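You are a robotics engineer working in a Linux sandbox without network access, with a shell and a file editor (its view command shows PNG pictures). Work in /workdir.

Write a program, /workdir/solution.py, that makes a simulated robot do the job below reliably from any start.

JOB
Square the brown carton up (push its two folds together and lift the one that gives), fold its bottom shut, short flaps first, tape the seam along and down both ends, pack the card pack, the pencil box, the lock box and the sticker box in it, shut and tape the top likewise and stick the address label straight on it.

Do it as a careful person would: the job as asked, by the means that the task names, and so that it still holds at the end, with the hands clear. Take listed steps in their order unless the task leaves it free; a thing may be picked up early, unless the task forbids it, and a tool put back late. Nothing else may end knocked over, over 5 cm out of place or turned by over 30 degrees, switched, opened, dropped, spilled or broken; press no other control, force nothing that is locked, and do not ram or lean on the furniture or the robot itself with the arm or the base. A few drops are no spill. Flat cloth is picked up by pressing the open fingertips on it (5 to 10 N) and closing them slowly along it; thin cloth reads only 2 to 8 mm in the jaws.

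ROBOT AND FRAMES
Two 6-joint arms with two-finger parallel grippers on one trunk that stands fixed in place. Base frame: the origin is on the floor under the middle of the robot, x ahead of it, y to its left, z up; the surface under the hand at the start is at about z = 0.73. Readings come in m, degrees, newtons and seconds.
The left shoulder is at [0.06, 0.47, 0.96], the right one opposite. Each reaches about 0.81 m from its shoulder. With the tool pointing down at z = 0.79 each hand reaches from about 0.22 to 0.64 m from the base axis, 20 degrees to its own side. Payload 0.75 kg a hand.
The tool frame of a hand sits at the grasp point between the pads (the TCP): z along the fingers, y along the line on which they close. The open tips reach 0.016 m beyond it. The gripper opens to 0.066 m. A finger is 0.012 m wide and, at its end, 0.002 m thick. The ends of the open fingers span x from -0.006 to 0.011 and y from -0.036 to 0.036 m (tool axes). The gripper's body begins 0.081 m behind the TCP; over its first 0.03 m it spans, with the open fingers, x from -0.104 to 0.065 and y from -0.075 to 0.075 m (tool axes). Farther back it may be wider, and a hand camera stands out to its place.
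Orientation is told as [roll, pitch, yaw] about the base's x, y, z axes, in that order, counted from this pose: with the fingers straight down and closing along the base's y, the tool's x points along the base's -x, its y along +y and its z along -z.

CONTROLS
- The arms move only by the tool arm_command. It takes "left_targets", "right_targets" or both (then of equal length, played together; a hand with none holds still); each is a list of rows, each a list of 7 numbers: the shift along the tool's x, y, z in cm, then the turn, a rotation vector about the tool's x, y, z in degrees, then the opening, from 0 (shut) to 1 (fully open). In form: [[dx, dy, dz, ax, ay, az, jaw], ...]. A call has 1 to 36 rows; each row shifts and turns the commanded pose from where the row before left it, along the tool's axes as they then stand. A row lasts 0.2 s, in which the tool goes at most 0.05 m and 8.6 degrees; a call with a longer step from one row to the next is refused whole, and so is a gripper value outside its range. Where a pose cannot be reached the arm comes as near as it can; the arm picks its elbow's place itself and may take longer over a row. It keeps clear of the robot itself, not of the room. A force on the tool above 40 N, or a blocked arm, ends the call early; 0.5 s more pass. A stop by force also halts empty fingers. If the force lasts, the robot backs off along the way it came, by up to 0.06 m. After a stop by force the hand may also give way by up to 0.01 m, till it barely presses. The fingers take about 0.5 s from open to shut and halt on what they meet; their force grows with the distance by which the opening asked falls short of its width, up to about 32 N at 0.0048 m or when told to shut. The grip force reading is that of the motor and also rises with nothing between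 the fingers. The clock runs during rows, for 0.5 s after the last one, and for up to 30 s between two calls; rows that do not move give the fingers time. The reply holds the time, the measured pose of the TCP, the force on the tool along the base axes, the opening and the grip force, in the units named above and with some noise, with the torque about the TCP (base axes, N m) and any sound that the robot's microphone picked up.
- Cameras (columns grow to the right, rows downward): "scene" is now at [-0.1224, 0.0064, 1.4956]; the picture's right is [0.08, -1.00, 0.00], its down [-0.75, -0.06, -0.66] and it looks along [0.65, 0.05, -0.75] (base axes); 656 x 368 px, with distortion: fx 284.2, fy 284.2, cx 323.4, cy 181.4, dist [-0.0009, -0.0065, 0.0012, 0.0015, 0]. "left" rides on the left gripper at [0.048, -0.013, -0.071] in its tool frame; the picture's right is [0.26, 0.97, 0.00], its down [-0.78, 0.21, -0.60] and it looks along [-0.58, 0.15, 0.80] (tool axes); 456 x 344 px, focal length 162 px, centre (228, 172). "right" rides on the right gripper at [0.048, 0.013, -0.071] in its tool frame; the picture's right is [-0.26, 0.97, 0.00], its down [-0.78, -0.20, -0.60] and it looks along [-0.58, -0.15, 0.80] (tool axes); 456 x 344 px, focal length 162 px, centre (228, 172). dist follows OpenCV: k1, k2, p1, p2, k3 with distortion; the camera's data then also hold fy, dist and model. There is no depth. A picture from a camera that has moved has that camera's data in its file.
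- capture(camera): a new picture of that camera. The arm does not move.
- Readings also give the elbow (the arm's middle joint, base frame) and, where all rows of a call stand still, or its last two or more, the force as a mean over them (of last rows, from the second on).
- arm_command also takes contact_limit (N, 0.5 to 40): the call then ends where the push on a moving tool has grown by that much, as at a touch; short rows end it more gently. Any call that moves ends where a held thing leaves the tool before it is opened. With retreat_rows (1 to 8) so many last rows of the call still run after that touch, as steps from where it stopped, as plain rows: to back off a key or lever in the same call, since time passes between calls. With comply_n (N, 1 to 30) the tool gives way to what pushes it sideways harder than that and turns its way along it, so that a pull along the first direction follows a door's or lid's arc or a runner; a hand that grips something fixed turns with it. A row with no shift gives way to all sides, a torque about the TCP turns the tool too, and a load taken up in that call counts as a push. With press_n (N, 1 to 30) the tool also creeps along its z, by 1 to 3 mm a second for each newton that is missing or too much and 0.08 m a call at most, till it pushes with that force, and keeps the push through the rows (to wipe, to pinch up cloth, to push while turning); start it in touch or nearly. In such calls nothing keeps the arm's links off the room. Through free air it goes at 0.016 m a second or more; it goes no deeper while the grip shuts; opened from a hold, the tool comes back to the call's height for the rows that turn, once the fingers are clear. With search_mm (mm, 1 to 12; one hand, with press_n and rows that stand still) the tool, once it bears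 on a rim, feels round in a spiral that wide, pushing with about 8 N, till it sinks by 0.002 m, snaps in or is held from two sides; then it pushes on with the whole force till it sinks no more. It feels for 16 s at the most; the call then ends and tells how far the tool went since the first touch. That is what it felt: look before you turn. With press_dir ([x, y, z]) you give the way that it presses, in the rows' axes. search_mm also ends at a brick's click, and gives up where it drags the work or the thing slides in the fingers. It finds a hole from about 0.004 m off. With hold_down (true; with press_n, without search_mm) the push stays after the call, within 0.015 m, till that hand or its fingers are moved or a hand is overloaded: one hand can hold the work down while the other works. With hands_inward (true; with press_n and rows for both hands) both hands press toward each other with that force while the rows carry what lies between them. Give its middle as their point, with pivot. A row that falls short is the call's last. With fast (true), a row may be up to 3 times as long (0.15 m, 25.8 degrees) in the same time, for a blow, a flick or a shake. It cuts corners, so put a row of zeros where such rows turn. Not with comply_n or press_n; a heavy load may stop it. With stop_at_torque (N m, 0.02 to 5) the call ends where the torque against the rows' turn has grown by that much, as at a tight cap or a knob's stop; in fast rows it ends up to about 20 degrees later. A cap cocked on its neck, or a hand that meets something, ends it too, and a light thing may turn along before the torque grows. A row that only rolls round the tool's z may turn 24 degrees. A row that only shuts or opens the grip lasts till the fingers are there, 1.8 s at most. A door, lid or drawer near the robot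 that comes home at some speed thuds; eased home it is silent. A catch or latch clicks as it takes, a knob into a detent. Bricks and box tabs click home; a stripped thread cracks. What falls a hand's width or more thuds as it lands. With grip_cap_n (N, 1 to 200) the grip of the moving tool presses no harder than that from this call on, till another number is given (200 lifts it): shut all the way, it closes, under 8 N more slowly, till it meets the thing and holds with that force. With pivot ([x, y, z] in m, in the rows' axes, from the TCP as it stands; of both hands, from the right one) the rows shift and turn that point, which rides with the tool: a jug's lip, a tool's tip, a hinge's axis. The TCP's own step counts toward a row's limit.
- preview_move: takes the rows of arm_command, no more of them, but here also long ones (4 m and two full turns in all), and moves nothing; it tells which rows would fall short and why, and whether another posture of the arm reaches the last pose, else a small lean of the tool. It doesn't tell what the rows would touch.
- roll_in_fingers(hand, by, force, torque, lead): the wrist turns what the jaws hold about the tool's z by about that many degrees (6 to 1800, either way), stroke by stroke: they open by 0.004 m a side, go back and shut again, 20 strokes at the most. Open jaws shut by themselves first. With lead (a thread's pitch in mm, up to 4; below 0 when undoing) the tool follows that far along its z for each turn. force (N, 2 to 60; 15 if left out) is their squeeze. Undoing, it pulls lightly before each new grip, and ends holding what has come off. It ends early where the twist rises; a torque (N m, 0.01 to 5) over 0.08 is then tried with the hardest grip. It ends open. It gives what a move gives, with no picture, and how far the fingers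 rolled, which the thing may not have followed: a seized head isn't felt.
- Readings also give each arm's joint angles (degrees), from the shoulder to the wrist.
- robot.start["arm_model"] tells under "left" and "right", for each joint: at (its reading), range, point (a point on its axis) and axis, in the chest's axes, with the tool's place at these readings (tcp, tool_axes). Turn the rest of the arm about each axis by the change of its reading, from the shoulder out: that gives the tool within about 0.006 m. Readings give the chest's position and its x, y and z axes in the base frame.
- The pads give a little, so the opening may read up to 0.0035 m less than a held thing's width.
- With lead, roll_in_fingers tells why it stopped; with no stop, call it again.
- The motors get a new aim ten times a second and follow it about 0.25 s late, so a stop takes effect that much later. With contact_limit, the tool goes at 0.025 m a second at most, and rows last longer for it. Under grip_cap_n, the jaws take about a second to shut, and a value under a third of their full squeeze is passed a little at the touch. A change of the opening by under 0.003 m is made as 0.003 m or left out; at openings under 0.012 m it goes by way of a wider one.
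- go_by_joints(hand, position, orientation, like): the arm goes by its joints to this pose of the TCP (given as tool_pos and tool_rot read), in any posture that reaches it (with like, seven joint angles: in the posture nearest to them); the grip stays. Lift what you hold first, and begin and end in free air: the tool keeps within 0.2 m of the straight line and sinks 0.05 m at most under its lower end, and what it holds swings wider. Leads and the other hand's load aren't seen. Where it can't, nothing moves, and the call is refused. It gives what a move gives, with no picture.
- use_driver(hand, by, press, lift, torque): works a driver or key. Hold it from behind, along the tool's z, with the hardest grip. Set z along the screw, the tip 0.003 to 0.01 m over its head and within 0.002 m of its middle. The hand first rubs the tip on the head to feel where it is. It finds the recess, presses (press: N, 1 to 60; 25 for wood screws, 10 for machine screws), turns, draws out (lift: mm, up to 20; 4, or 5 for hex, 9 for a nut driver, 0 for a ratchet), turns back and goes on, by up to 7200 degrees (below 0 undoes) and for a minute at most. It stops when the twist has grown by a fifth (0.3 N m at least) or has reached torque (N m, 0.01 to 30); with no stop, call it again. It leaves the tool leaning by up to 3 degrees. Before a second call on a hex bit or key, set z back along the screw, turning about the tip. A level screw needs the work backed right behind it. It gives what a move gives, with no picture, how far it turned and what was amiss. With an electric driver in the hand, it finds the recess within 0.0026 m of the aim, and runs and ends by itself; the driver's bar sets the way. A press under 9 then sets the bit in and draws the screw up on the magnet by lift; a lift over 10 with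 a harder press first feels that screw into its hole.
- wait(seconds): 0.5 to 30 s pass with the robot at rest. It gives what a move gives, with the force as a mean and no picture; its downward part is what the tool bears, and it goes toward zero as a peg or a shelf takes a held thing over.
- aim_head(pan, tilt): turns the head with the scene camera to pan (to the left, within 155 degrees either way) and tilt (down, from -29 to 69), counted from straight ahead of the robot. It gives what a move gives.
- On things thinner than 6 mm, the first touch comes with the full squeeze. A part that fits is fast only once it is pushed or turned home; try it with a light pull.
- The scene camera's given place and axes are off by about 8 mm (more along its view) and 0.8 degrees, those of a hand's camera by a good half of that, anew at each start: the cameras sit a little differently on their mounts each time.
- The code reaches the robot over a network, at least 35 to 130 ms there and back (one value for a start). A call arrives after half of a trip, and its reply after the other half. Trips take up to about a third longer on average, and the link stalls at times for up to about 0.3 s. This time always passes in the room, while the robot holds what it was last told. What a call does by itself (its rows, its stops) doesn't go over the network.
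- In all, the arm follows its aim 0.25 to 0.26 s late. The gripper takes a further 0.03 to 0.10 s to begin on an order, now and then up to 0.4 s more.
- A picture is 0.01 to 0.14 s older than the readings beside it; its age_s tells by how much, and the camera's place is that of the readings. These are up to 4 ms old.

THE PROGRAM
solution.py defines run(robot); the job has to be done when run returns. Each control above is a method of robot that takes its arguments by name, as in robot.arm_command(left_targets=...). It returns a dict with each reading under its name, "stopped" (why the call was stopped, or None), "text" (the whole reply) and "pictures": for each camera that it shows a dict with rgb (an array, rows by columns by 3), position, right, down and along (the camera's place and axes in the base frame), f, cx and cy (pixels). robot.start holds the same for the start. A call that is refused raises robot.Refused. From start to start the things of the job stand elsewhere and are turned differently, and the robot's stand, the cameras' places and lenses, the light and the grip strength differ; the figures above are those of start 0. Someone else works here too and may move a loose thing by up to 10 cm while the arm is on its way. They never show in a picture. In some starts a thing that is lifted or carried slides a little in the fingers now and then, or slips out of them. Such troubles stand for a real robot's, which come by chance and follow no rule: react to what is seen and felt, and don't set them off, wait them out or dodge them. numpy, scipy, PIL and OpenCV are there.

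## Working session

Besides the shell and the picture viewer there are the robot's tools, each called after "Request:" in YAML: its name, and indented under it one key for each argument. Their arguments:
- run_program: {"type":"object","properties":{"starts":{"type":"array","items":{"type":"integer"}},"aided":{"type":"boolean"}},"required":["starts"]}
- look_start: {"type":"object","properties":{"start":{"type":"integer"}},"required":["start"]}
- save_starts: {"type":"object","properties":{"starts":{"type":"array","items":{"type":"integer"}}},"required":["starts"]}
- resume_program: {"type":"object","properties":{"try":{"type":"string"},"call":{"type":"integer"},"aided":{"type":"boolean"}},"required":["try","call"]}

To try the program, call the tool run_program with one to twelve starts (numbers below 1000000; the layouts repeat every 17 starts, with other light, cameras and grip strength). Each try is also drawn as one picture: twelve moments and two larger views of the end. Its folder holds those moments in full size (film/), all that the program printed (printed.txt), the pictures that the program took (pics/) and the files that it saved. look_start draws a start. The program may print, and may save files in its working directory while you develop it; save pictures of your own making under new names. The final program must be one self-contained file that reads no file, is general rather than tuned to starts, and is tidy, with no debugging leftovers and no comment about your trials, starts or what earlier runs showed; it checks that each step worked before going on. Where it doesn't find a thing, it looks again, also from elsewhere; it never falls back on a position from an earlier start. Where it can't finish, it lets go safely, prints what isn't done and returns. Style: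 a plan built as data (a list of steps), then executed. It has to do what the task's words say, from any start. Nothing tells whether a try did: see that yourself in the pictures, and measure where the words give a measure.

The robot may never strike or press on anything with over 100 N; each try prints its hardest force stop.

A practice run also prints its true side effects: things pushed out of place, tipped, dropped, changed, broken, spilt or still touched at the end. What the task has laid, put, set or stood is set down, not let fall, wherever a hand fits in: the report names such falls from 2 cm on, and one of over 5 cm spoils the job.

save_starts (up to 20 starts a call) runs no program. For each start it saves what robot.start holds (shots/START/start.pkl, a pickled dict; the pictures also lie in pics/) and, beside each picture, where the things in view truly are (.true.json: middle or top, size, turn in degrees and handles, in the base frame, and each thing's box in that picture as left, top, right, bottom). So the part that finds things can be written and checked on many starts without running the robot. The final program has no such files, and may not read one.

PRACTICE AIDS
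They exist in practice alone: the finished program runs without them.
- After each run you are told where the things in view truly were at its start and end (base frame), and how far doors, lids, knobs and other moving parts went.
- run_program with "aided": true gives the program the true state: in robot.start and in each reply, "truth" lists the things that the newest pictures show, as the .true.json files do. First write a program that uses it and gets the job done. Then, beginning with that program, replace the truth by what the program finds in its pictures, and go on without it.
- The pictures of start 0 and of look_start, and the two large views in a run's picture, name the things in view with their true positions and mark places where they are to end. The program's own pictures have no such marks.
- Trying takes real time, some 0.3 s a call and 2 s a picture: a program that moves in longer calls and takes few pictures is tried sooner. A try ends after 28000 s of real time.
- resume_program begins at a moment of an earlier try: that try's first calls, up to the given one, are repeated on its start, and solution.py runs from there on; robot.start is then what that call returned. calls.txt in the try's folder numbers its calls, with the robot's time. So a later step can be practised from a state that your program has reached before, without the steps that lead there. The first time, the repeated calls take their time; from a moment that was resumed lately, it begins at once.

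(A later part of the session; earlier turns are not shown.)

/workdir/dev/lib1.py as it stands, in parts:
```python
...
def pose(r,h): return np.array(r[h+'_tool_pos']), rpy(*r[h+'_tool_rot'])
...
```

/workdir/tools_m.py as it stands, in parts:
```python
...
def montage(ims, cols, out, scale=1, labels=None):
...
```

```bash
cd /workdir && d=$(ls -d runs/* | tail -1) && ls $d && cut -c1-400 $d/printed.txt | grep -v -E '^(left_|chest|head)'
```

```text
calls.txt
film
film.png
log.pkl
pics
printed.txt
solution.py
[0.45, -0.3, 0.9] 1.4 [0.453, -0.3027, 0.906] [0.1, -0.4, 0.0] [-0.1, -0.3, 1.5] 0.0659 None
raw [0, 0, 0, 0, 0, 0, 1]x3 2.6 [0.4528, -0.3026, 0.9038] [0.1, -0.2, 0.1] [-0.4, -0.9, 2.2] 0.0659 None
raw [0, 0, 0, 0, 0, 0, 1]x3 3.8 [0.4527, -0.3025, 0.9037] [0.1, -0.2, 0.1] [-1.2, 0.3, 2.0] 0.0659 None
raw [0, 0, 0, 0, 0, 0, 1]x3 5.0 [0.4526, -0.3025, 0.9035] [0.1, -0.2, 0.1] [-1.5, -1.0, 1.5] 0.0659 None
raw [0, 0, 2.5, 0, 0, 0, 1]x2 6.1 [0.4558, -0.3012, 0.8559] [0.2, -0.5, 0.0] [0.7, 0.1, 1.4] 0.0659 None
raw [0, 0, -2.5, 0, 0, 0, 1]x2 7.1 [0.4493, -0.3036, 0.8914] [-0.6, 1.3, 0.0] [0.6, -1.2, -3.0] 0.0659 None
raw [0, 0, 2.5, 0, 0, 0, 1]x2 8.1 [0.4543, -0.3013, 0.8556] [0.2, -0.5, 0.0] [0.5, -0.1, 2.1] 0.0659 None
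raw [0, 0, -2.5, 0, 0, 0, 1]x2 9.1 [0.4477, -0.3033, 0.8907] [-0.6, 1.3, 0.0] [0.1, -0.9, -3.3] 0.0659 None
raw [0, 0, -0.2, 0, 0, 0, 1]x1 10.0 [0.4477, -0.3033, 0.8932] [-0.6, 1.3, 0.0] [0.8, -0.6, -3.4] 0.0659 None
raw [0, 0, -0.2, 0, 0, 0, 1]x1 10.8 [0.4477, -0.3032, 0.8952] [-0.6, 1.4, 0.0] [-0.4, 0.4, -2.7] 0.0659 None
raw [0, 0, -0.2, 0, 0, 0, 1]x1 11.7 [0.448, -0.3027, 0.8972] [-0.6, 1.4, 0.0] [-0.2, 0.2, -2.9] 0.0659 None
raw [0, 0, -0.2, 0, 0, 0, 1]x1 12.5 [0.4476, -0.3031, 0.8986] [-0.6, 1.4, 0.0] [0.0, -0.4, -3.4] 0.0659 None
raw [0, 0, -0.2, 0, 0, 0, 1]x1 13.3 [0.4483, -0.3027, 0.9004] [-0.6, 1.4, 0.0] [-0.6, -0.7, -3.2] 0.0659 None
raw [0, 0, -0.2, 0, 0, 0, 1]x1 14.2 [0.4479, -0.3028, 0.9025] [-0.6, 1.4, 0.0] [-0.9, -0.2, -3.7] 0.0659 None
raw [0, 0, 0.2, 0, 0, 0, 1]x1 15.0 [0.4485, -0.3026, 0.9028] [-0.5, 1.3, 0.0] [0.6, -0.9, -3.0] 0.0659 None
raw [0, 0, 0.2, 0, 0, 0, 1]x1 15.8 [0.4495, -0.302, 0.9029] [-0.4, 1.0, 0.0] [0.6, 0.8, -0.9] 0.0659 None
raw [0, 0, 0.2, 0, 0, 0, 1]x1 16.6 [0.4505, -0.3016, 0.903] [-0.3, 0.7, 0.0] [0.7, 0.2, -0.7] 0.0659 None
raw [0, 0, 0.2, 0, 0, 0, 1]x1 17.5 [0.4515, -0.301, 0.9031] [-0.2, 0.4, 0.0] [2.0, 1.1, -0.5] 0.0659 None
raw [0, 0, 0.2, 0, 0, 0, 1]x1 18.3 [0.4526, -0.3007, 0.903] [0.0, 0.1, 0.0] [1.6, 0.9, 1.5] 0.0659 None
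raw [0, 0, 0.2, 0, 0, 0, 1]x1 19.1 [0.4537, -0.3, 0.9028] [0.1, -0.2, 0.0] [1.8, 1.1, 2.1] 0.0659 None
raw [0, 0.2, 0, 0, 0, 0, 1]x1 19.9 [0.4528, -0.2988, 0.9029] [0.1, -0.2, 0.0] [1.6, 0.5, 2.5] 0.0659 None
raw [0, 0.2, 0, 0, 0, 0, 1]x1 20.7 [0.4522, -0.2977, 0.9027] [0.1, -0.2, 0.0] [-0.6, -0.4, 1.1] 0.0659 None
raw [0, 0.2, 0, 0, 0, 0, 1]x1 21.6 [0.4515, -0.2957, 0.9023] [0.1, -0.2, 0.0] [-0.1, -1.3, 0.9] 0.0659 None
raw [0, 0.2, 0, 0, 0, 0, 1]x1 22.4 [0.4506, -0.2946, 0.9022] [0.0, -0.1, -0.1] [-4.3, -2.6, 1.1] 0.0659 None
raw [0, -0.2, 0, 0, 0, 0, 1]x1 23.2 [0.4506, -0.2945, 0.9019] [0.0, 0.0, -0.1] [-3.3, -2.2, 0.1] 0.0659 None
raw [0, -0.2, 0, 0, 0, 0, 1]x1 24.0 [0.4506, -0.2945, 0.9019] [0.0, 0.0, 0.0] [-1.8, 0.0, 0.4] 0.0659 None
raw [0, -0.2, 0, 0, 0, 0, 1]x1 24.9 [0.4515, -0.296, 0.9016] [0.0, 0.0, 0.0] [0.5, 1.1, 0.8] 0.0659 None
raw [0, -0.2, 0, 0, 0, 0, 1]x1 25.7 [0.4521, -0.2971, 0.9016] [0.1, -0.1, 0.0] [2.7, 1.9, 1.8] 0.0659 None
raw [0.2, 0, 0, 0, 0, 0, 1]x1 26.5 [0.4509, -0.2978, 0.9005] [0.0, 0.1, 0.0] [4.5, 1.9, 1.2] 0.0659 None
raw [0.2, 0, 0, 0, 0, 0, 1]x1 27.3 [0.4481, -0.2989, 0.8974] [-0.2, 0.5, 0.0] [5.3, 1.9, -0.2] 0.0659 None
raw [0.2, 0, 0, 0, 0, 0, 1]x1 28.1 [0.4466, -0.2997, 0.896] [-0.3, 0.7, 0.0] [7.5, 3.5, -1.2] 0.0659 None
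raw [0.2, 0, 0, 0, 0, 0, 1]x1 29.0 [0.4453, -0.3003, 0.8961] [-0.3, 0.7, 0.0] [6.6, 3.1, -1.7] 0.0659 None
raw [-0.2, 0, 0, 0, 0, 0, 1]x1 29.8 [0.445, -0.3004, 0.8966] [-0.3, 0.6, 0.0] [3.7, 1.9, -0.8] 0.0659 None
raw [-0.2, 0, 0, 0, 0, 0, 1]x1 30.6 [0.445, -0.3003, 0.8963] [-0.3, 0.7, 0.0] [0.5, -0.6, -1.5] 0.0659 None
raw [-0.2, 0, 0, 0, 0, 0, 1]x1 31.4 [0.4452, -0.3, 0.8972] [-0.3, 0.7, 0.0] [-4.2, -2.1, -1.4] 0.0659 None
raw [-0.2, 0, 0, 0, 0, 0, 1]x1 32.2 [0.4478, -0.2998, 0.8993] [-0.1, 0.3, 0.0] [-6.3, -1.1, -0.6] 0.0659 None
[0.45, -0.3, 0.78] 33.5 [0.4559, -0.299, 0.7871] [0.3, -0.8, 0.2] [2.2, 1.1, 2.8] 0.0 None
raw [0, 0, 0.3, 0, 0, 0, 0]x15 36.6 [0.4561, -0.2992, 0.7583] [0.2, -0.6, 0.1] [2.0, 1.2, 1.5] 0.0 stopped in row 12 (right hand): the force on the tool changed by as much as was asked; the commanded pose now lies on the row's line, as far along as the tool got
t: 36.6
right_tool_pos: [0.4561, -0.2992, 0.7583]
right_tool_rot: [0.2, -0.6, 0.1]
right_ft_force: [2.0, 1.2, 1.5]
right_moment: [-0.01, 0.01, 0.04]
right_finger_gap: 0.0
right_grip_force: 25.2
right_joint angles: [23.3, 34.7, 0.0, 101.1, 0.0, 43.6, 23.2]
right_elbow: [0.262, -0.3828, 1.173]
right joints allow a turn about the tool's z of: [150.0, -200.0]
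stopped in row 12 (right hand): the force on the tool changed by as much as was asked; the commanded pose now lies on the row's line, as far along as the tool got
raw [0, 0, 0, 0, 0, 0, 0]x3 37.8 [0.4561, -0.2992, 0.7583] [0.3, -0.7, 0.1] [5.0, 1.8, 1.2] 0.0 None
raw [0, 0, 0, 0, 0, 0, 0]x3 39.0 [0.456, -0.2992, 0.7583] [0.3, -0.7, 0.1] [4.6, 2.0, 0.8] 0.0 None
raw [0, 0, 0.3, 0, 0, 0, 0]x1 39.8 [0.4561, -0.2992, 0.7583] [0.3, -0.7, 0.1] [2.8, -0.2, 4.1] 0.0 None
raw [0, 0, 0.3, 0, 0, 0, 0]x1 40.9 [0.4562, -0.2993, 0.7582] [0.3, -0.8, 0.1] [-2.4, 0.2, 9.2] 0.0 None
raw [0, 0, 0.3, 0, 0, 0, 0]x1 41.7 [0.4562, -0.2992, 0.7582] [0.2, -0.8, 0.1] [-6.6, -2.4, 11.8] 0.0 None
raw [0, 0, 0.3, 0, 0, 0, 0]x1 42.5 [0.4564, -0.2992, 0.7582] [0.2, -0.8, 0.2] [-7.5, -4.0, 19.3] 0.0 None
raw [0, 0, 0, 0, 0, 0, 0]x3 43.7 [0.4565, -0.2992, 0.7581] [0.2, -0.9, 0.2] [-8.6, -4.2, 19.0] 0.0 None
raw [0, 0, 0, 0, 0, 0, 0]x3 45.0 [0.4566, -0.2991, 0.7582] [0.2, -0.9, 0.2] [-8.3, -3.9, 18.1] 0.0 None
raw [0, 0, -0.4, 0, 0, 0, 0]x1 45.8 [0.4566, -0.2991, 0.7582] [0.2, -0.9, 0.2] [-3.5, -1.3, 11.9] 0.0 None
raw [0, 0, -0.4, 0, 0, 0, 0]x1 46.6 [0.4565, -0.299, 0.7583] [0.1, -0.8, 0.2] [-1.6, -0.5, 5.1] 0.0 None
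raw [0, 0, -0.4, 0, 0, 0, 0]x1 47.4 [0.4543, -0.3, 0.7582] [-0.1, -0.2, 0.2] [-0.2, -0.3, 0.7] 0.0 None
raw [0, 0, -0.4, 0, 0, 0, 0]x1 48.2 [0.4527, -0.3006, 0.7584] [-0.3, 0.2, 0.2] [1.2, 0.8, -1.5] 0.0 None
raw [0, 0, -0.4, 0, 0, 0, 0]x1 49.0 [0.4515, -0.3013, 0.7595] [-0.5, 0.6, 0.2] [2.5, 1.2, -3.2] 0.0 None
raw [0, 0, -0.4, 0, 0, 0, 0]x1 49.9 [0.4516, -0.301, 0.7644] [-0.5, 0.6, 0.2] [2.3, -0.2, -3.1] 0.0 None
right hand would fall short: row 2 (row 2: the arm is stretched; short by 0.251 m and 0.0 degrees; no clear posture reaches the last pose from here)
[0.35, -0.2, 0.95] 51.8 [0.3485, -0.2036, 0.9458] [-1.0, 10.0, 29.4] [-0.1, -0.1, -3.5] 0.0659 None
[0.35, -0.1, 0.9] 53.4 [0.3499, -0.0984, 0.9129] [0.0, 9.0, 60.0] [-5.4, -6.6, -1.3] 0.0659 None
[0.4, -0.15, 0.9] 55.3 [0.401, -0.147, 0.8931] [0.3, -9.5, 90.1] [6.0, 5.4, -0.9] 0.0659 None
[0.45, -0.1, 0.95] 58.4 [0.4478, -0.1017, 0.9546] [20.4, 9.7, 1.0] [-7.5, -5.6, -2.0] 0.0659 None
[0.4, -0.3, 1.05] 61.1 [0.3993, -0.2974, 1.0486] [0.6, -10.1, 59.1] [5.1, 2.7, 1.3] 0.0659 None
[0.3, -0.3, 0.9] 62.8 [0.3018, -0.3015, 0.8992] [-0.2, -30.3, 45.1] [3.8, 3.0, -1.0] 0.0659 None
[{'name': 'brown carton', 'centre': [0.437, -0.225, 0.732], 'size': [0.21, 0.091, 0.004], 'yaw': -90.0, 'tilt': 0, 'foot_top_z': [0.73, 0.733]}, {'name': 'card pack', 'centre': [0.388, -0.025, 0.742], 'size': [0.092, 0.056, 0.024], 'yaw': -67.0, 'tilt': 0, 'foot_top_z': [0.73, 0.754]}, {'name': 'brown carton inside', 'top': [0.397, -0.225, 0.808], 'size': [0.198, 0.138], 'yaw': -90.0}, {'name': 'p
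[0.4, -0.45, 1.0] 64.9 [0.3967, -0.4477, 0.9992] [0.8, -0.2, 0.6] [-4.6, -0.1, -1.9] 0.0659 None
[0.35, 0.2, 0.95] 66.4 [0.3493, 0.1995, 0.9464] [-0.1, 10.5, -29.6] [5.3, -4.4, 0.0] 0.0659 None
[0.35, 0.1, 0.9] 67.9 [0.3485, 0.1021, 0.9053] [-0.1, 9.4, -59.7] [-4.0, 6.1, -0.4] 0.0659 None
[0.4, 0.15, 0.9] 69.6 [0.4033, 0.1463, 0.8965] [-0.3, -9.1, -90.4] [6.0, -4.6, -0.1] 0.0659 None
[0.45, 0.1, 0.95] 72.8 [0.4459, 0.1016, 0.9546] [-20.4, 9.6, -1.1] [-7.6, 5.1, -1.6] 0.0659 None
[0.4, 0.3, 1.05] 75.3 [0.3993, 0.2981, 1.0469] [-0.9, -10.5, -58.7] [5.5, -2.1, 0.8] 0.0659 None
[0.3, 0.3, 0.9] 77.0 [0.3041, 0.3046, 0.9029] [0.4, -30.0, -45.5] [3.2, -1.5, -0.3] 0.0659 None
real 70.74547910690308
```

```bash
cd /workdir && cat > dev/an_cam.py <<'EOF'
import json,pickle,numpy as np,sys
sys.path.insert(0,'dev')
from lib1 import *
from scipy.optimize import least_squares
np.set_printoptions(precision=1,suppress=True,linewidth=170)
def corners(t):
    c=np.array(t['centre']);s=np.array(t['size'])/2;R=Rot.from_euler('z',t['yaw'],degrees=True).as_matrix()
    return np.array([c+R@(s*[i,j,k]) for i in(-1,1) for j in(-1,1) for k in(-1,1)])
for cam in ['scene','left','right']:
  for s in range(17):
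    st=pickle.load(open(f'shots/{s}/start.pkl','rb'));p=st['pictures'][cam]
    T=json.load(open(f'shots/{s}/pics/000_{cam}.true.json'))['things']
    T=[t for t in T if 'box' in t and 'size' in t and t['name'] in('card pack','pencil box','lock box','sticker box','address label','brown carton')]
    H,W=p['rgb'].shape[:2]
    Rc=np.array([p['right'],p['down'],p['along']]).T
    def res(x,prior=True):
        R=Rot.from_rotvec(x[3:],degrees=True).as_matrix()@Rc; o=p['position']+x[:3]/1000; out=[]
        for t in T:
            q=(corners(t)-o)@R
            uv=cv2.projectPoints(q,np.zeros(3),np.zeros(3),np.array([[p['f'],0,p['cx']],[0,p.get('fy',p['f']),p['cy']],[0,0,1]]),np.array(p.get('dist',np.zeros(5)),float))[0][:,0]
            b=[uv[:,0].min(),uv[:,1].min(),uv[:,0].max(),uv[:,1].max()]
            for k in range(4):
                if 0<t['box'][k]<[W,H][k%2]: out.append(b[k]-t['box'][k])
        return np.r_[out,x[:3]/30,x[3:]/10]
    if len(T)<3: continue
    r=least_squares(res,np.zeros(6),loss='soft_l1')
    if cam=='scene': print(cam,s,len(T),r.x[:3],r.x[3:],'rms',np.sqrt(np.mean(r.fun**2)).round(2),'before',np.sqrt(np.mean(res(np.zeros(6))**2)).round(1),p['dist'])
    else:
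        pt,Rt=pose(st,cam)
        dR=Rot.from_rotvec(r.x[3:],degrees=True).as_matrix()
        tcp=(p['position']+r.x[:3]/1000+dR@(pt-p['position'])-pt)*1000
        print(cam,s,len(T),'dcam',r.x[:3],'rot',r.x[3:],'dtcp',tcp,'rms',np.sqrt(np.mean(r.fun**2)).round(2),'waist',st[cam+'_joint angles'][0], (Rt.T@(p['position']-pt)*1000))
EOF
python3 dev/an_cam.py
```

```text
scene 0 5 [-2.8  8.6  3. ] [-0.5  0.4 -0.9] rms 0.31 before 1.3 [-0. -0.  0.  0.  0.]
scene 1 5 [-13.    4.5  12.4] [-0.7 -0.6 -0.4] rms 0.89 before 2.4 [-0. -0.  0.  0.  0.]
scene 2 5 [-11.   -6.7  14.7] [-0.6 -0.1  0.2] rms 0.25 before 1.8 [-0. -0.  0.  0.  0.]
scene 3 5 [-9.2 -8.6  4.9] [0.  0.8 0.5] rms 3.12 before 6.2 [-0. -0.  0.  0.  0.]
scene 4 5 [ -4.4   8.1 -12.6] [-0.2  0.3  0.5] rms 0.94 before 3.4 [-0. -0.  0.  0.  0.]
scene 5 5 [-2.9  2.2  6.2] [0.8 0.6 0.1] rms 0.36 before 3.4 [-0. -0.  0.  0.  0.]
scene 6 5 [-4.4  4.5 -7.2] [-1.3 -0.5  0.1] rms 1.94 before 3.0 [-0. -0.  0.  0.  0.]
scene 7 5 [-5.6  4.1 10.8] [-0.8  0.   0.2] rms 0.25 before 0.7 [-0. -0.  0.  0.  0.]
scene 8 5 [6.9 8.7 5.4] [0.7 0.9 0.7] rms 0.31 before 4.8 [-0. -0.  0.  0.  0.]
scene 9 5 [ 1.  -2.2  1. ] [0.  0.3 0.4] rms 0.26 before 1.0 [-0. -0.  0.  0.  0.]
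scene 10 5 [ 0.2  7.9 -5.1] [-0.8  0.1 -0.2] rms 0.29 before 1.7 [-0. -0.  0.  0.  0.]
scene 11 5 [-3.5  0.1 -8.5] [ 0.4 -0.3  0.3] rms 0.23 before 1.3 [-0. -0.  0.  0.  0.]
scene 12 5 [ 2.8  0.8 13.2] [ 0.1 -0.4  0.5] rms 0.35 before 3.4 [-0. -0.  0.  0.  0.]
scene 13 5 [ 2.1 -8.1  4.7] [-0.5  0.5  0.6] rms 0.28 before 1.9 [-0. -0.  0.  0.  0.]
scene 14 5 [-0.3  0.9  9.1] [ 0.5 -0.7 -0.5] rms 1.44 before 3.9 [-0. -0.  0.  0.  0.]
scene 15 5 [-4.8 -0.1  8.8] [0.7 0.  0.9] rms 0.34 before 4.1 [-0. -0.  0.  0.  0.]
scene 16 5 [ 2.4  2.2 21.6] [0.1 1.5 0.1] rms 0.43 before 2.3 [-0. -0.  0.  0.  0.]
left 0 5 dcam [ 9.4 -0.5 -4.8] rot [1.  1.2 1.6] dtcp [ 7.5  1.9 -5.5] rms 0.28 waist 31.3 [ 47.  -12.2 -70.3]
left 1 5 dcam [ 5.3  6.  12.3] rot [-1.2  2.1  1.2] dtcp [ 2.4  5.5 10.3] rms 0.25 waist 60.8 [ 48.8 -14.2 -70.6]
left 2 6 dcam [24.7 98.9 35.1] rot [-12.8   2.4  -2.9] dtcp [22.  80.4 31.9] rms 11.98 waist 62.6 [ 47.3 -13.9 -70.6]
left 3 5 dcam [ 4.8 -7.5  4.4] rot [-0.6  0.6  4.6] dtcp [ 2.8 -4.6  3.7] rms 0.31 waist 60.3 [ 46.8 -13.2 -70.6]
left 4 5 dcam [-6.7 -8.2  1.7] rot [-1.  -1.9 -1. ] dtcp [ -4.2 -10.3   3. ] rms 0.98 waist 60.0 [ 47.2 -13.5 -70.6]
left 5 6 dcam [ -0.2  70.  -14. ] rot [-16.1   2.2  -0.3] dtcp [ -2.9  49.2 -16.6] rms 15.46 waist 44.2 [ 46.5 -12.8 -70.7]
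left 6 5 dcam [ 3.7 10.1 -1.1] rot [ 1.5 -1.3  0.1] dtcp [ 5.3 12.   0.4] rms 2.18 waist 53.8 [ 46.9 -12.6 -70.7]
left 7 6 dcam [ 0.4 77.9  1.8] rot [-12.6   0.3 -10.2] dtcp [ 0.3 54.   1.3] rms 12.16 waist 53.8 [ 46.5 -12.  -70.6]
left 8 6 dcam [  0.2  41.3 -12.2] rot [-6.3 -2.4 -2.1] dtcp [  3.5  31.7 -10.9] rms 4.61 waist 41.4 [ 48.9 -11.5 -70.7]
left 9 6 dcam [ 7.6 51.6 10.8] rot [-4.8 -1.6 -1.8] dtcp [ 9.8 44.1 11.2] rms 3.44 waist 50.5 [ 50.3 -13.6 -69.8]
left 10 6 dcam [32.1 63.2 44.9] rot [-11.7   7.6   0.4] dtcp [22.2 48.3 38.3] rms 14.06 waist 51.4 [ 48.3 -11.4 -70.4]
left 11 6 dcam [-11.  102.2 -26.6] rot [-15.6  -3.   -5.4] dtcp [ -7.2  78.2 -24.1] rms 15.09 waist 40.0 [ 49.2 -11.7 -70.7]
left 12 5 dcam [-4.1 -2.6  7.1] rot [-3.3  0.8  1.2] dtcp [-5.3 -5.8  5.8] rms 0.31 waist 40.2 [ 46.7 -11.5 -70.6]
left 13 6 dcam [-20.1  86.6  -6.3] rot [-13.9  -5.   -1.6] dtcp [-14.   68.4  -2.7] rms 16.13 waist 54.4 [ 48.6 -11.2 -70.4]
left 14 5 dcam [ 1.4 -6.9 -1.6] rot [-0.5  0.7  5.1] dtcp [-1.  -3.5 -2.3] rms 0.81 waist 51.2 [ 47.3 -14.  -70.8]
left 15 4 dcam [-5.   8.7  4.2] rot [ 1.5  0.6 -4.9] dtcp [-4.6  6.5  4. ] rms 0.32 waist 62.0 [ 48.7 -14.  -70.7]
left 16 6 dcam [-1.7 42.6  4.3] rot [-9.3  0.4 -3.5] dtcp [-1.8 28.1  2.9] rms 2.38 waist 40.5 [ 49.6 -13.1 -70.4]
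right 0 4 dcam [148.6 -53.2  89.7] rot [-3.4 20.4  8.1] dtcp [123.  -53.   78.2] rms 13.29 waist 57.6 [ 47.8  13.6 -70.6]
right 1 3 dcam [-27.5   4.9  16.1] rot [-4.  -2.   3.7] dtcp [-24.2   3.2  18.8] rms 1.79 waist 40.7 [ 48.   12.  -70.5]
right 2 5 dcam [-2.  -5.8 15.5] rot [-2.2 -0.3  5.7] dtcp [-0.4 -3.9 16.3] rms 13.43 waist 39.7 [ 47.1  12.3 -70.6]
right 3 3 dcam [11.2 21.9 36.9] rot [-3.5  1.   1.7] dtcp [10.5 18.9 37. ] rms 1.25 waist 40.6 [ 47.3  13.1 -70.5]
right 4 4 dcam [ 46.8 -10.8   5.2] rot [ 5.8  7.2 -4.8] dtcp [36.5 -6.8 -1.2] rms 1.94 waist 52.4 [ 47.4  12.7 -70.7]
right 5 3 dcam [-16.5  -0.    5.6] rot [-2.2 -3.   2.1] dtcp [-12.3  -0.9   8.7] rms 3.9 waist 32.0 [ 47.2  12.8 -70.6]
right 6 3 dcam [45.4  2.6 27.1] rot [-1.1  6.  -2.3] dtcp [37.1 -0.5 23. ] rms 2.12 waist 41.7 [ 47.5  13.1 -70.7]
right 7 3 dcam [ 44.5 -60.4  -8.5] rot [7.  4.4 0.3] dtcp [ 38.8 -51.1 -13. ] rms 3.45 waist 19.5 [ 47.6  13.6 -70.6]
right 8 3 dcam [ 4.4 -2.8 10.9] rot [-0.1  1.6  3.5] dtcp [3.3 0.1 9.7] rms 1.26 waist 50.8 [ 48.7  13.3 -70.6]
right 9 3 dcam [-4.7 -5.7  5.9] rot [-0.5 -0.4  1.9] dtcp [-3.8 -4.7  6.3] rms 0.25 waist 52.6 [ 48.2  12.1 -70.9]
right 11 4 dcam [1.3 8.1 8. ] rot [-0.2  1.3 -1. ] dtcp [-0.5  7.   7. ] rms 2.0 waist 54.1 [ 48.6  12.8 -70.8]
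right 12 4 dcam [-25.6   7.5 117.1] rot [-12.8  -2.5  -1.2] dtcp [-23.2  -8.6 124.3] rms 6.11 waist 61.0 [ 47.7  13.6 -70.6]
right 14 4 dcam [-0.5  1.4 21.7] rot [ 0.2  3.5 -1.7] dtcp [-5.3  0.2 18.9] rms 4.71 waist 52.4 [ 47.8  12.6 -70.7]
right 15 4 dcam [ 20.2 -12.8  -5.1] rot [1.6 0.3 0.9] dtcp [ 20.  -10.   -5.6] rms 8.49 waist 26.2 [ 47.8  11.8 -70.5]
```

```bash
cd /workdir && cat > dev/kin.py <<'EOF'
SIDE={'left':-1.0,'right':1.0}
UPPER,FORE,HAND,BEND=0.3059,0.3,0.1997,11.31
LIM=np.array([[-175,175],[-104,70],[2,178],[-175,175],[-105,126],[-175,175]],float)
def Rx(a): a=np.radians(a);c,s=np.cos(a),np.sin(a); return np.array([[1,0,0],[0,c,-s],[0,s,c]])
def Ry(a): a=np.radians(a);c,s=np.cos(a),np.sin(a); return np.array([[c,0,s],[0,1,0],[-s,0,c]])
def Rz(a): a=np.radians(a);c,s=np.cos(a),np.sin(a); return np.array([[c,-s,0],[s,c,0],[0,0,1]])
def shoulder(h): return np.array([0.06,-0.47*SIDE[h],0.96])
def joints(r,h): return np.delete(np.array(r[h+'_joint angles'],float),2)
def chain(h,q):
    s=SIDE[h]; W=Rz(s*q[0]); p0=shoulder(h)
    el=p0+UPPER*(W@Ry(q[1]+BEND))[:,2]; F=W@Ry(q[1]+q[2]); wr=el+FORE*F[:,2]
    G=F@Rz(s*q[3])@Ry(q[4]); R=G@Rz(s*q[5])
    axes=np.array([[0,0,s],W[:,1],W[:,1],s*F[:,2],G[:,1],s*R[:,2]])
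    return wr+HAND*R[:,2],R,np.array([p0,p0,el,wr,wr,wr]),axes
def fk(h,q): return chain(h,q)[:2]
def jac(h,q):
    p,R,pts,ax=chain(h,q)
    return np.vstack([np.cross(ax,p-pts).T,ax.T])
def wrap(a): return (np.asarray(a)+180.)%360.-180.
def ik(h,p,R,near=None):
    """returns joints (or None) and margin to limits in degrees"""
    s=SIDE[h]; w=p-HAND*R[:,2]-shoulder(h); d=np.linalg.norm(w)
    c=(d*d-UPPER**2-FORE**2)/(2*UPPER*FORE)
    if c>1: return None,-(d-UPPER-FORE)*500-5
    e=np.degrees(np.arccos(c)); q1=np.degrees(np.arctan2(w[1],w[0]))
    a=np.degrees(np.arctan2(np.hypot(w[0],w[1]),w[2])-np.arctan2(FORE*np.sin(np.radians(e)),UPPER+FORE*c))
    q2,q3=a-BEND,e+BEND
    M=(Rz(q1)@Ry(q2+q3)).T@R
    q5=np.degrees(np.arccos(np.clip(M[2,2],-1,1))); q4=np.degrees(np.arctan2(M[1,2],M[0,2])); q6=np.degrees(np.arctan2(M[2,1],-M[2,0]))
    sols=[np.array([s*q1,q2,q3,s*q4,q5,s*q6]),np.array([s*q1,q2,q3,s*wrap(q4+180),-q5,s*wrap(q6+180)])]
    if near is None: q=min(sols,key=lambda q:abs(q[3]))
    else:
        for q in sols: q[[3,5]]=near[[3,5]]+wrap(q[[3,5]]-near[[3,5]])
        q=min(sols,key=lambda q:np.abs(q-near).sum())
    return q,min((q-LIM[:,0]).min(),(LIM[:,1]-q).min(),e-10)
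EOF
cat > dev/an_fric.py <<'EOF'
exec(open('dev/lib1.py').read()); exec(open('dev/kin.py').read())
import sys
np.set_printoptions(precision=1,suppress=True,linewidth=190)
L=pickle.load(open(sys.argv[1]+'/log.pkl','rb'))
st=L[0][2]; cmd={h:list(pose(st,h)) for h in SIDE}; qp={h:joints(st,h) for h in SIDE}
for n,k,r in L[1:]:
    if n!='arm_command': continue
    for h in SIDE:
        if h+'_targets' not in k: continue
        for row in k[h+'_targets']:
            cmd[h][0]=cmd[h][0]+cmd[h][1]@np.array(row[:3])/100; cmd[h][1]=cmd[h][1]@Rot.from_rotvec(row[3:6],degrees=True).as_matrix()
        q=joints(r,h); qc,m=ik(h,*cmd[h],q); p,R=pose(r,h)
        print(h[0],r['t'],'meas-cmd',(p-cmd[h][0])*1000,'dq',q-qc,'moved',q-qp[h],'fk',(fk(h,q)[0]-p)*1000, 'S' if r['stopped'] else ''); qp[h]=qc
EOF
python3 dev/an_fric.py runs/003_start7 | sed -n '1,9p;37,80p'; echo; python3 dev/an_fric.py runs/002_start7
```

```text
r 1.4 meas-cmd [ 3.  -2.7  6. ] dq [-0.5 -0.4 -0.7  0.   0.6 -0.6] moved [  3.6  14.8   4.5   0.  -20.9   3.6] fk [0.5 0.5 0.2] 
r 2.6 meas-cmd [ 2.8 -2.6  3.8] dq [-0.5 -0.1 -0.7  0.   0.6 -0.6] moved [-0.5 -0.1 -0.7  0.   0.6 -0.6] fk [0.4 0.3 0.1] 
r 3.8 meas-cmd [ 2.7 -2.5  3.7] dq [-0.5 -0.1 -0.6  0.   0.5 -0.6] moved [-0.5 -0.1 -0.6  0.   0.5 -0.6] fk [ 0.3  0.1 -0.3] 
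r 5.0 meas-cmd [ 2.6 -2.5  3.5] dq [-0.5 -0.1 -0.6  0.   0.5 -0.6] moved [-0.5 -0.1 -0.6  0.   0.5 -0.6] fk [ 0.4  0.1 -0.1] 
r 6.1 meas-cmd [ 5.8 -1.2  5.9] dq [-0.5 -0.1 -1.2  0.   0.8 -0.6] moved [-0.5  4.4  2.4  0.  -7.3 -0.6] fk [0.1 0.1 0. ] 
r 7.1 meas-cmd [-0.7 -3.6 -8.6] dq [-0.5  1.3 -0.2  0.   0.4 -0.6] moved [-0.5 -3.2 -3.8  0.   8.5 -0.6] fk [ 0.6 -0.1 -0.2] 
r 8.1 meas-cmd [ 4.3 -1.3  5.6] dq [-0.4 -0.2 -1.   0.   0.7 -0.5] moved [-0.4  4.3  2.6  0.  -7.4 -0.5] fk [0.6 0.6 0.2] 
r 9.1 meas-cmd [-2.3 -3.3 -9.3] dq [-0.3  1.1  0.2  0.   0.2 -0.4] moved [-0.3 -3.4 -3.4  0.   8.3 -0.4] fk [0.3 0.4 0.1] 
r 10.0 meas-cmd [-2.3 -3.3 -8.8] dq [-0.3  1.1  0.2  0.   0.2 -0.4] moved [-0.3  0.9 -0.   0.   0.6 -0.4] fk [ 0.3  0.4 -0. ] 
r 33.5 meas-cmd [3.1 1.  6.4] dq [-0.  -0.5 -0.6  0.   0.7 -0.2] moved [ -0.2  12.2   5.    0.  -17.9  -0.4] fk [-0.1  0.3 -0.6] 
r 36.6 meas-cmd [ 3.   0.7 22.6] dq [-0.1 -2.8 -0.4  0.   2.8 -0.2] moved [-0.1  3.3 -0.5  0.  -3.1 -0.2] fk [ 0.  -0.2 -0.6] S
r 37.8 meas-cmd [ 3.   0.7 22.6] dq [-0.1 -2.9 -0.3  0.   2.7 -0.2] moved [-0.1 -2.9 -0.3  0.   2.7 -0.2] fk [ 0.  -0.2 -0.2] 
r 39.0 meas-cmd [ 2.9  0.7 22.6] dq [-0.1 -2.9 -0.3  0.   2.7 -0.2] moved [-0.1 -2.9 -0.3  0.   2.7 -0.2] fk [ 0.1 -0.2 -0.2] 
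r 39.8 meas-cmd [ 3.   0.7 25.6] dq [-0.1 -3.3 -0.2  0.   3.  -0.2] moved [-0.1 -2.9 -0.3  0.   2.6 -0.2] fk [ 0.3 -0.1 -0.2] 
r 40.9 meas-cmd [ 3.1  0.6 28.5] dq [-0.1 -3.7 -0.1 -0.1  3.4 -0.2] moved [-0.1 -3.3 -0.2 -0.1  3.  -0.2] fk [ 0.3 -0.2 -0.1] 
r 41.7 meas-cmd [ 3.1  0.7 31.5] dq [-0.  -4.2 -0.1 -0.2  3.8 -0.1] moved [-0.  -3.7 -0.1 -0.2  3.4 -0.1] fk [ 0.1  0.2 -0.1] 
r 42.5 meas-cmd [ 3.3  0.7 34.5] dq [-0.  -4.6 -0.  -0.2  4.1 -0.1] moved [-0.  -4.2 -0.1 -0.2  3.8 -0.1] fk [-0.1  0.2 -0.1] 
r 43.7 meas-cmd [ 3.4  0.7 34.4] dq [-0.  -4.6 -0.  -0.2  4.1 -0.1] moved [-0.  -4.6 -0.  -0.2  4.1 -0.1] fk [-0.2  0.2 -0. ] 
r 45.0 meas-cmd [ 3.5  0.8 34.5] dq [-0.  -4.6 -0.1 -0.2  4.1 -0.1] moved [-0.  -4.6 -0.1 -0.2  4.1 -0.1] fk [0.4 0.4 0.3] 
r 45.8 meas-cmd [ 3.5  0.8 30.5] dq [-0.  -4.  -0.2 -0.2  3.6 -0.1] moved [-0.  -4.6 -0.1 -0.2  4.1 -0.1] fk [0.4 0.4 0.3] 
r 46.6 meas-cmd [ 3.4  0.9 26.6] dq [-0.  -3.3 -0.3 -0.2  3.2 -0.1] moved [-0.  -3.9 -0.2 -0.2  3.7 -0.1] fk [-0.1 -0.  -0.6] 
r 47.4 meas-cmd [ 1.2 -0.1 22.5] dq [-0.  -2.8 -0.5 -0.2  3.4 -0.1] moved [-0.  -3.3 -0.4 -0.2  3.9 -0.1] fk [ 0.5  0.3 -0.1] 
r 48.2 meas-cmd [-0.3 -0.7 18.7] dq [-0.  -2.2 -0.5 -0.2  3.4 -0.1] moved [-0.  -2.8 -0.5 -0.2  3.9 -0.1] fk [ 0.5  0.2 -0.3] 
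r 49.0 meas-cmd [-1.5 -1.4 15.8] dq [-0.  -1.8 -0.6 -0.2  3.5 -0.1] moved [-0.  -2.4 -0.5 -0.2  4.  -0.1] fk [0.4 0.4 0.1] 
r 49.9 meas-cmd [-1.4 -1.1 16.7] dq [-0.  -1.9 -0.6 -0.2  3.6 -0.1] moved [-0.  -2.4 -0.6 -0.2  4.1 -0.1] fk [ 0.3  0.  -0.3] 
r 51.8 meas-cmd [-0.3 -3.1 13. ] dq [ 0.1 -0.3 -2.  -0.8  3.7  0.7] moved [ 18.7 -19.6 -10.5   1.2  40.5 -11. ] fk [ 0.1 -0.  -0.3] 
r 53.4 meas-cmd [-0.3 -2.6 23.3] dq [-0.  -1.4 -2.2 -0.4  4.   0.3] moved [ 10.5  15.9 -21.8  -3.2   6.2 -19. ] fk [ 0.5  0.  -0. ] 
r 55.3 meas-cmd [ 0.5  0.  17. ] dq [ 0.3 -0.8 -2.5 -1.2  4.   1.4] moved [-12.2 -10.3  16.8   9.4 -20.7 -46.2] fk [0.2 0.4 0. ] 
r 58.4 meas-cmd [-1.5 -0.6 20.5] dq [ 0.2 -0.5 -3.2 -0.8  3.9  1.1] moved [ -4.6  10.  -30.4  12.8  23.3  88. ] fk [0.6 0.4 0. ] 
r 61.1 meas-cmd [ 0.6  2.4 21.5] dq [ 0.3  0.3 -4.5 -0.4  4.6  0.8] moved [-11.6 -36.   28.7 -17.    3.1 -68.1] fk [ 0.6 -0.3 -0.3] 
r 62.8 meas-cmd [ 1.5 -0.  21.3] dq [-0.1 -3.6 -2.4 -7.6  5.8  7.6] moved [  6.5 -16.1  48.7  13.5 -52.5   4.9] fk [ 0.1 -0.  -0.2] 
r 64.9 meas-cmd [-1.6  2.8 21. ] dq [ 0.1 -1.2 -2.7  0.6  3.9 -0.7] moved [-26.6  11.  -44.6 -27.1  61.4  42.4] fk [ 0.3 -0.1 -0.1] 
l 66.4 meas-cmd [-0.5 -0.6 -3.2] dq [ 0.1  0.6 -0.2  0.   0.   0.3] moved [-11.9  -9.4  32.5   2.2 -14.2 -41.6] fk [ 0.6 -0.3 -0.1] 
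l 67.9 meas-cmd [-1.7  1.8  1.7] dq [-0.1 -0.5  0.7  0.3 -0.2  0.5] moved [ 10.6  16.  -17.   -3.4   0.6 -18.6] fk [-0.1 -0.3 -0.8] 
l 69.6 meas-cmd [ 1.1 -1.4 -2.2] dq [ 0.2  0.8 -1.  -0.4  0.8  0.5] moved [-12.2  -9.2  16.9   9.5 -22.6 -46.1] fk [ 0.1 -0.   0.1] 
l 72.8 meas-cmd [-2.5 -0.2  1.7] dq [ 0.2 -0.1 -0.3 -0.1  0.6 -0.4] moved [ -4.5  11.  -27.2  14.   18.8  87. ] fk [ 0.1 -0.4  0.4] 
l 75.3 meas-cmd [-0.4 -1.7 -0.8] dq [-0.2  0.3 -0.2  0.8  0.1  0.1] moved [-12.1 -35.3  31.4 -15.7  -0.4 -69.6] fk [ 0.6 -0.1  0.2] 
l 77.0 meas-cmd [2.5 0.6 2.9] dq [-0.9  0.1 -0.7  1.7  1.  -2.1] moved [  5.3 -16.4  51.9  14.1 -55.1   3.3] fk [ 0.3 -0.4 -0.1] 
Traceback (most recent call last):
  File "/workdir/dev/an_fric.py", line 4, in <module>
    L=pickle.load(open(sys.argv[1]+'/log.pkl','rb'))
                  ~~~~^^^^^^^^^^^^^^^^^^^^^^^^^^^^^
FileNotFoundError: [Errno 2] No such file or directory: 'runs/002_start7/log.pkl'
```

```bash
cd /workdir && cat > dev/vis0.py <<'EOF'
import json,numpy as np,cv2
from PIL import Image
def loadpic(path):
    p=json.load(open(path.replace('.png','.json')))
    for k in('position','right','down','along'): p[k]=np.array(p[k])
    p['rgb']=np.array(Image.open(path).convert('RGB')); return p
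def proj(p,X):
    X=np.asarray(X,float); q=(X-p['position'])@np.array([p['right'],p['down'],p['along']]).T
    x,y=q[...,0]/q[...,2],q[...,1]/q[...,2]
    if 'dist' in p:
        k1,k2,p1,p2,k3=p['dist']; r2=x*x+y*y; g=1+k1*r2+k2*r2**2+k3*r2**3
        x,y=x*g+2*p1*x*y+p2*(r2+2*x*x),y*g+p1*(r2+2*y*y)+2*p2*x*y
    return np.stack([p['f']*x+p['cx'],p.get('fy',p['f'])*y+p['cy']],-1)
def ortho(p,o,ex,ey,ur,vr,res=0.0005,grid=0.02):
    u=np.arange(ur[0],ur[1],res);v=np.arange(vr[1],vr[0],-res);U,V=np.meshgrid(u,v)
    uv=proj(p,np.array(o)+U[...,None]*np.array(ex)+V[...,None]*np.array(ey)).astype(np.float32)
    im=cv2.remap(p['rgb'],uv[...,0]-.5,uv[...,1]-.5,cv2.INTER_CUBIC)
    if grid:
        for a in np.arange(np.ceil(ur[0]/grid),ur[1]/grid):
            for b in np.arange(np.ceil(vr[0]/grid),vr[1]/grid):
                c=(int((a*grid-ur[0])/res),int((vr[1]-b*grid)/res)); cv2.circle(im,c,1 if (a%5 or b%5) else 3,(0,255,255),-1)
    return im
EOF
python3 -c "
import sys; sys.path.insert(0,'dev')
from vis0 import *; from tools_m import *
a=np.radians(10); ex=[np.cos(a),np.sin(a),0]; ey=[-np.sin(a),np.cos(a),0]
ims=[]
for f in ['021_right','019_right','005_scene']:
  p=loadpic(f'runs/002_start7/pics/{f}.png')
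  for z in (0.784,0.732):
    ims.append(ortho(p,[0.456,-0.626,z],ex,ey,(-.2,.2),(-.1,.1)))
montage(ims,2,'v/a.png')
"
```

```text
(no output)
```

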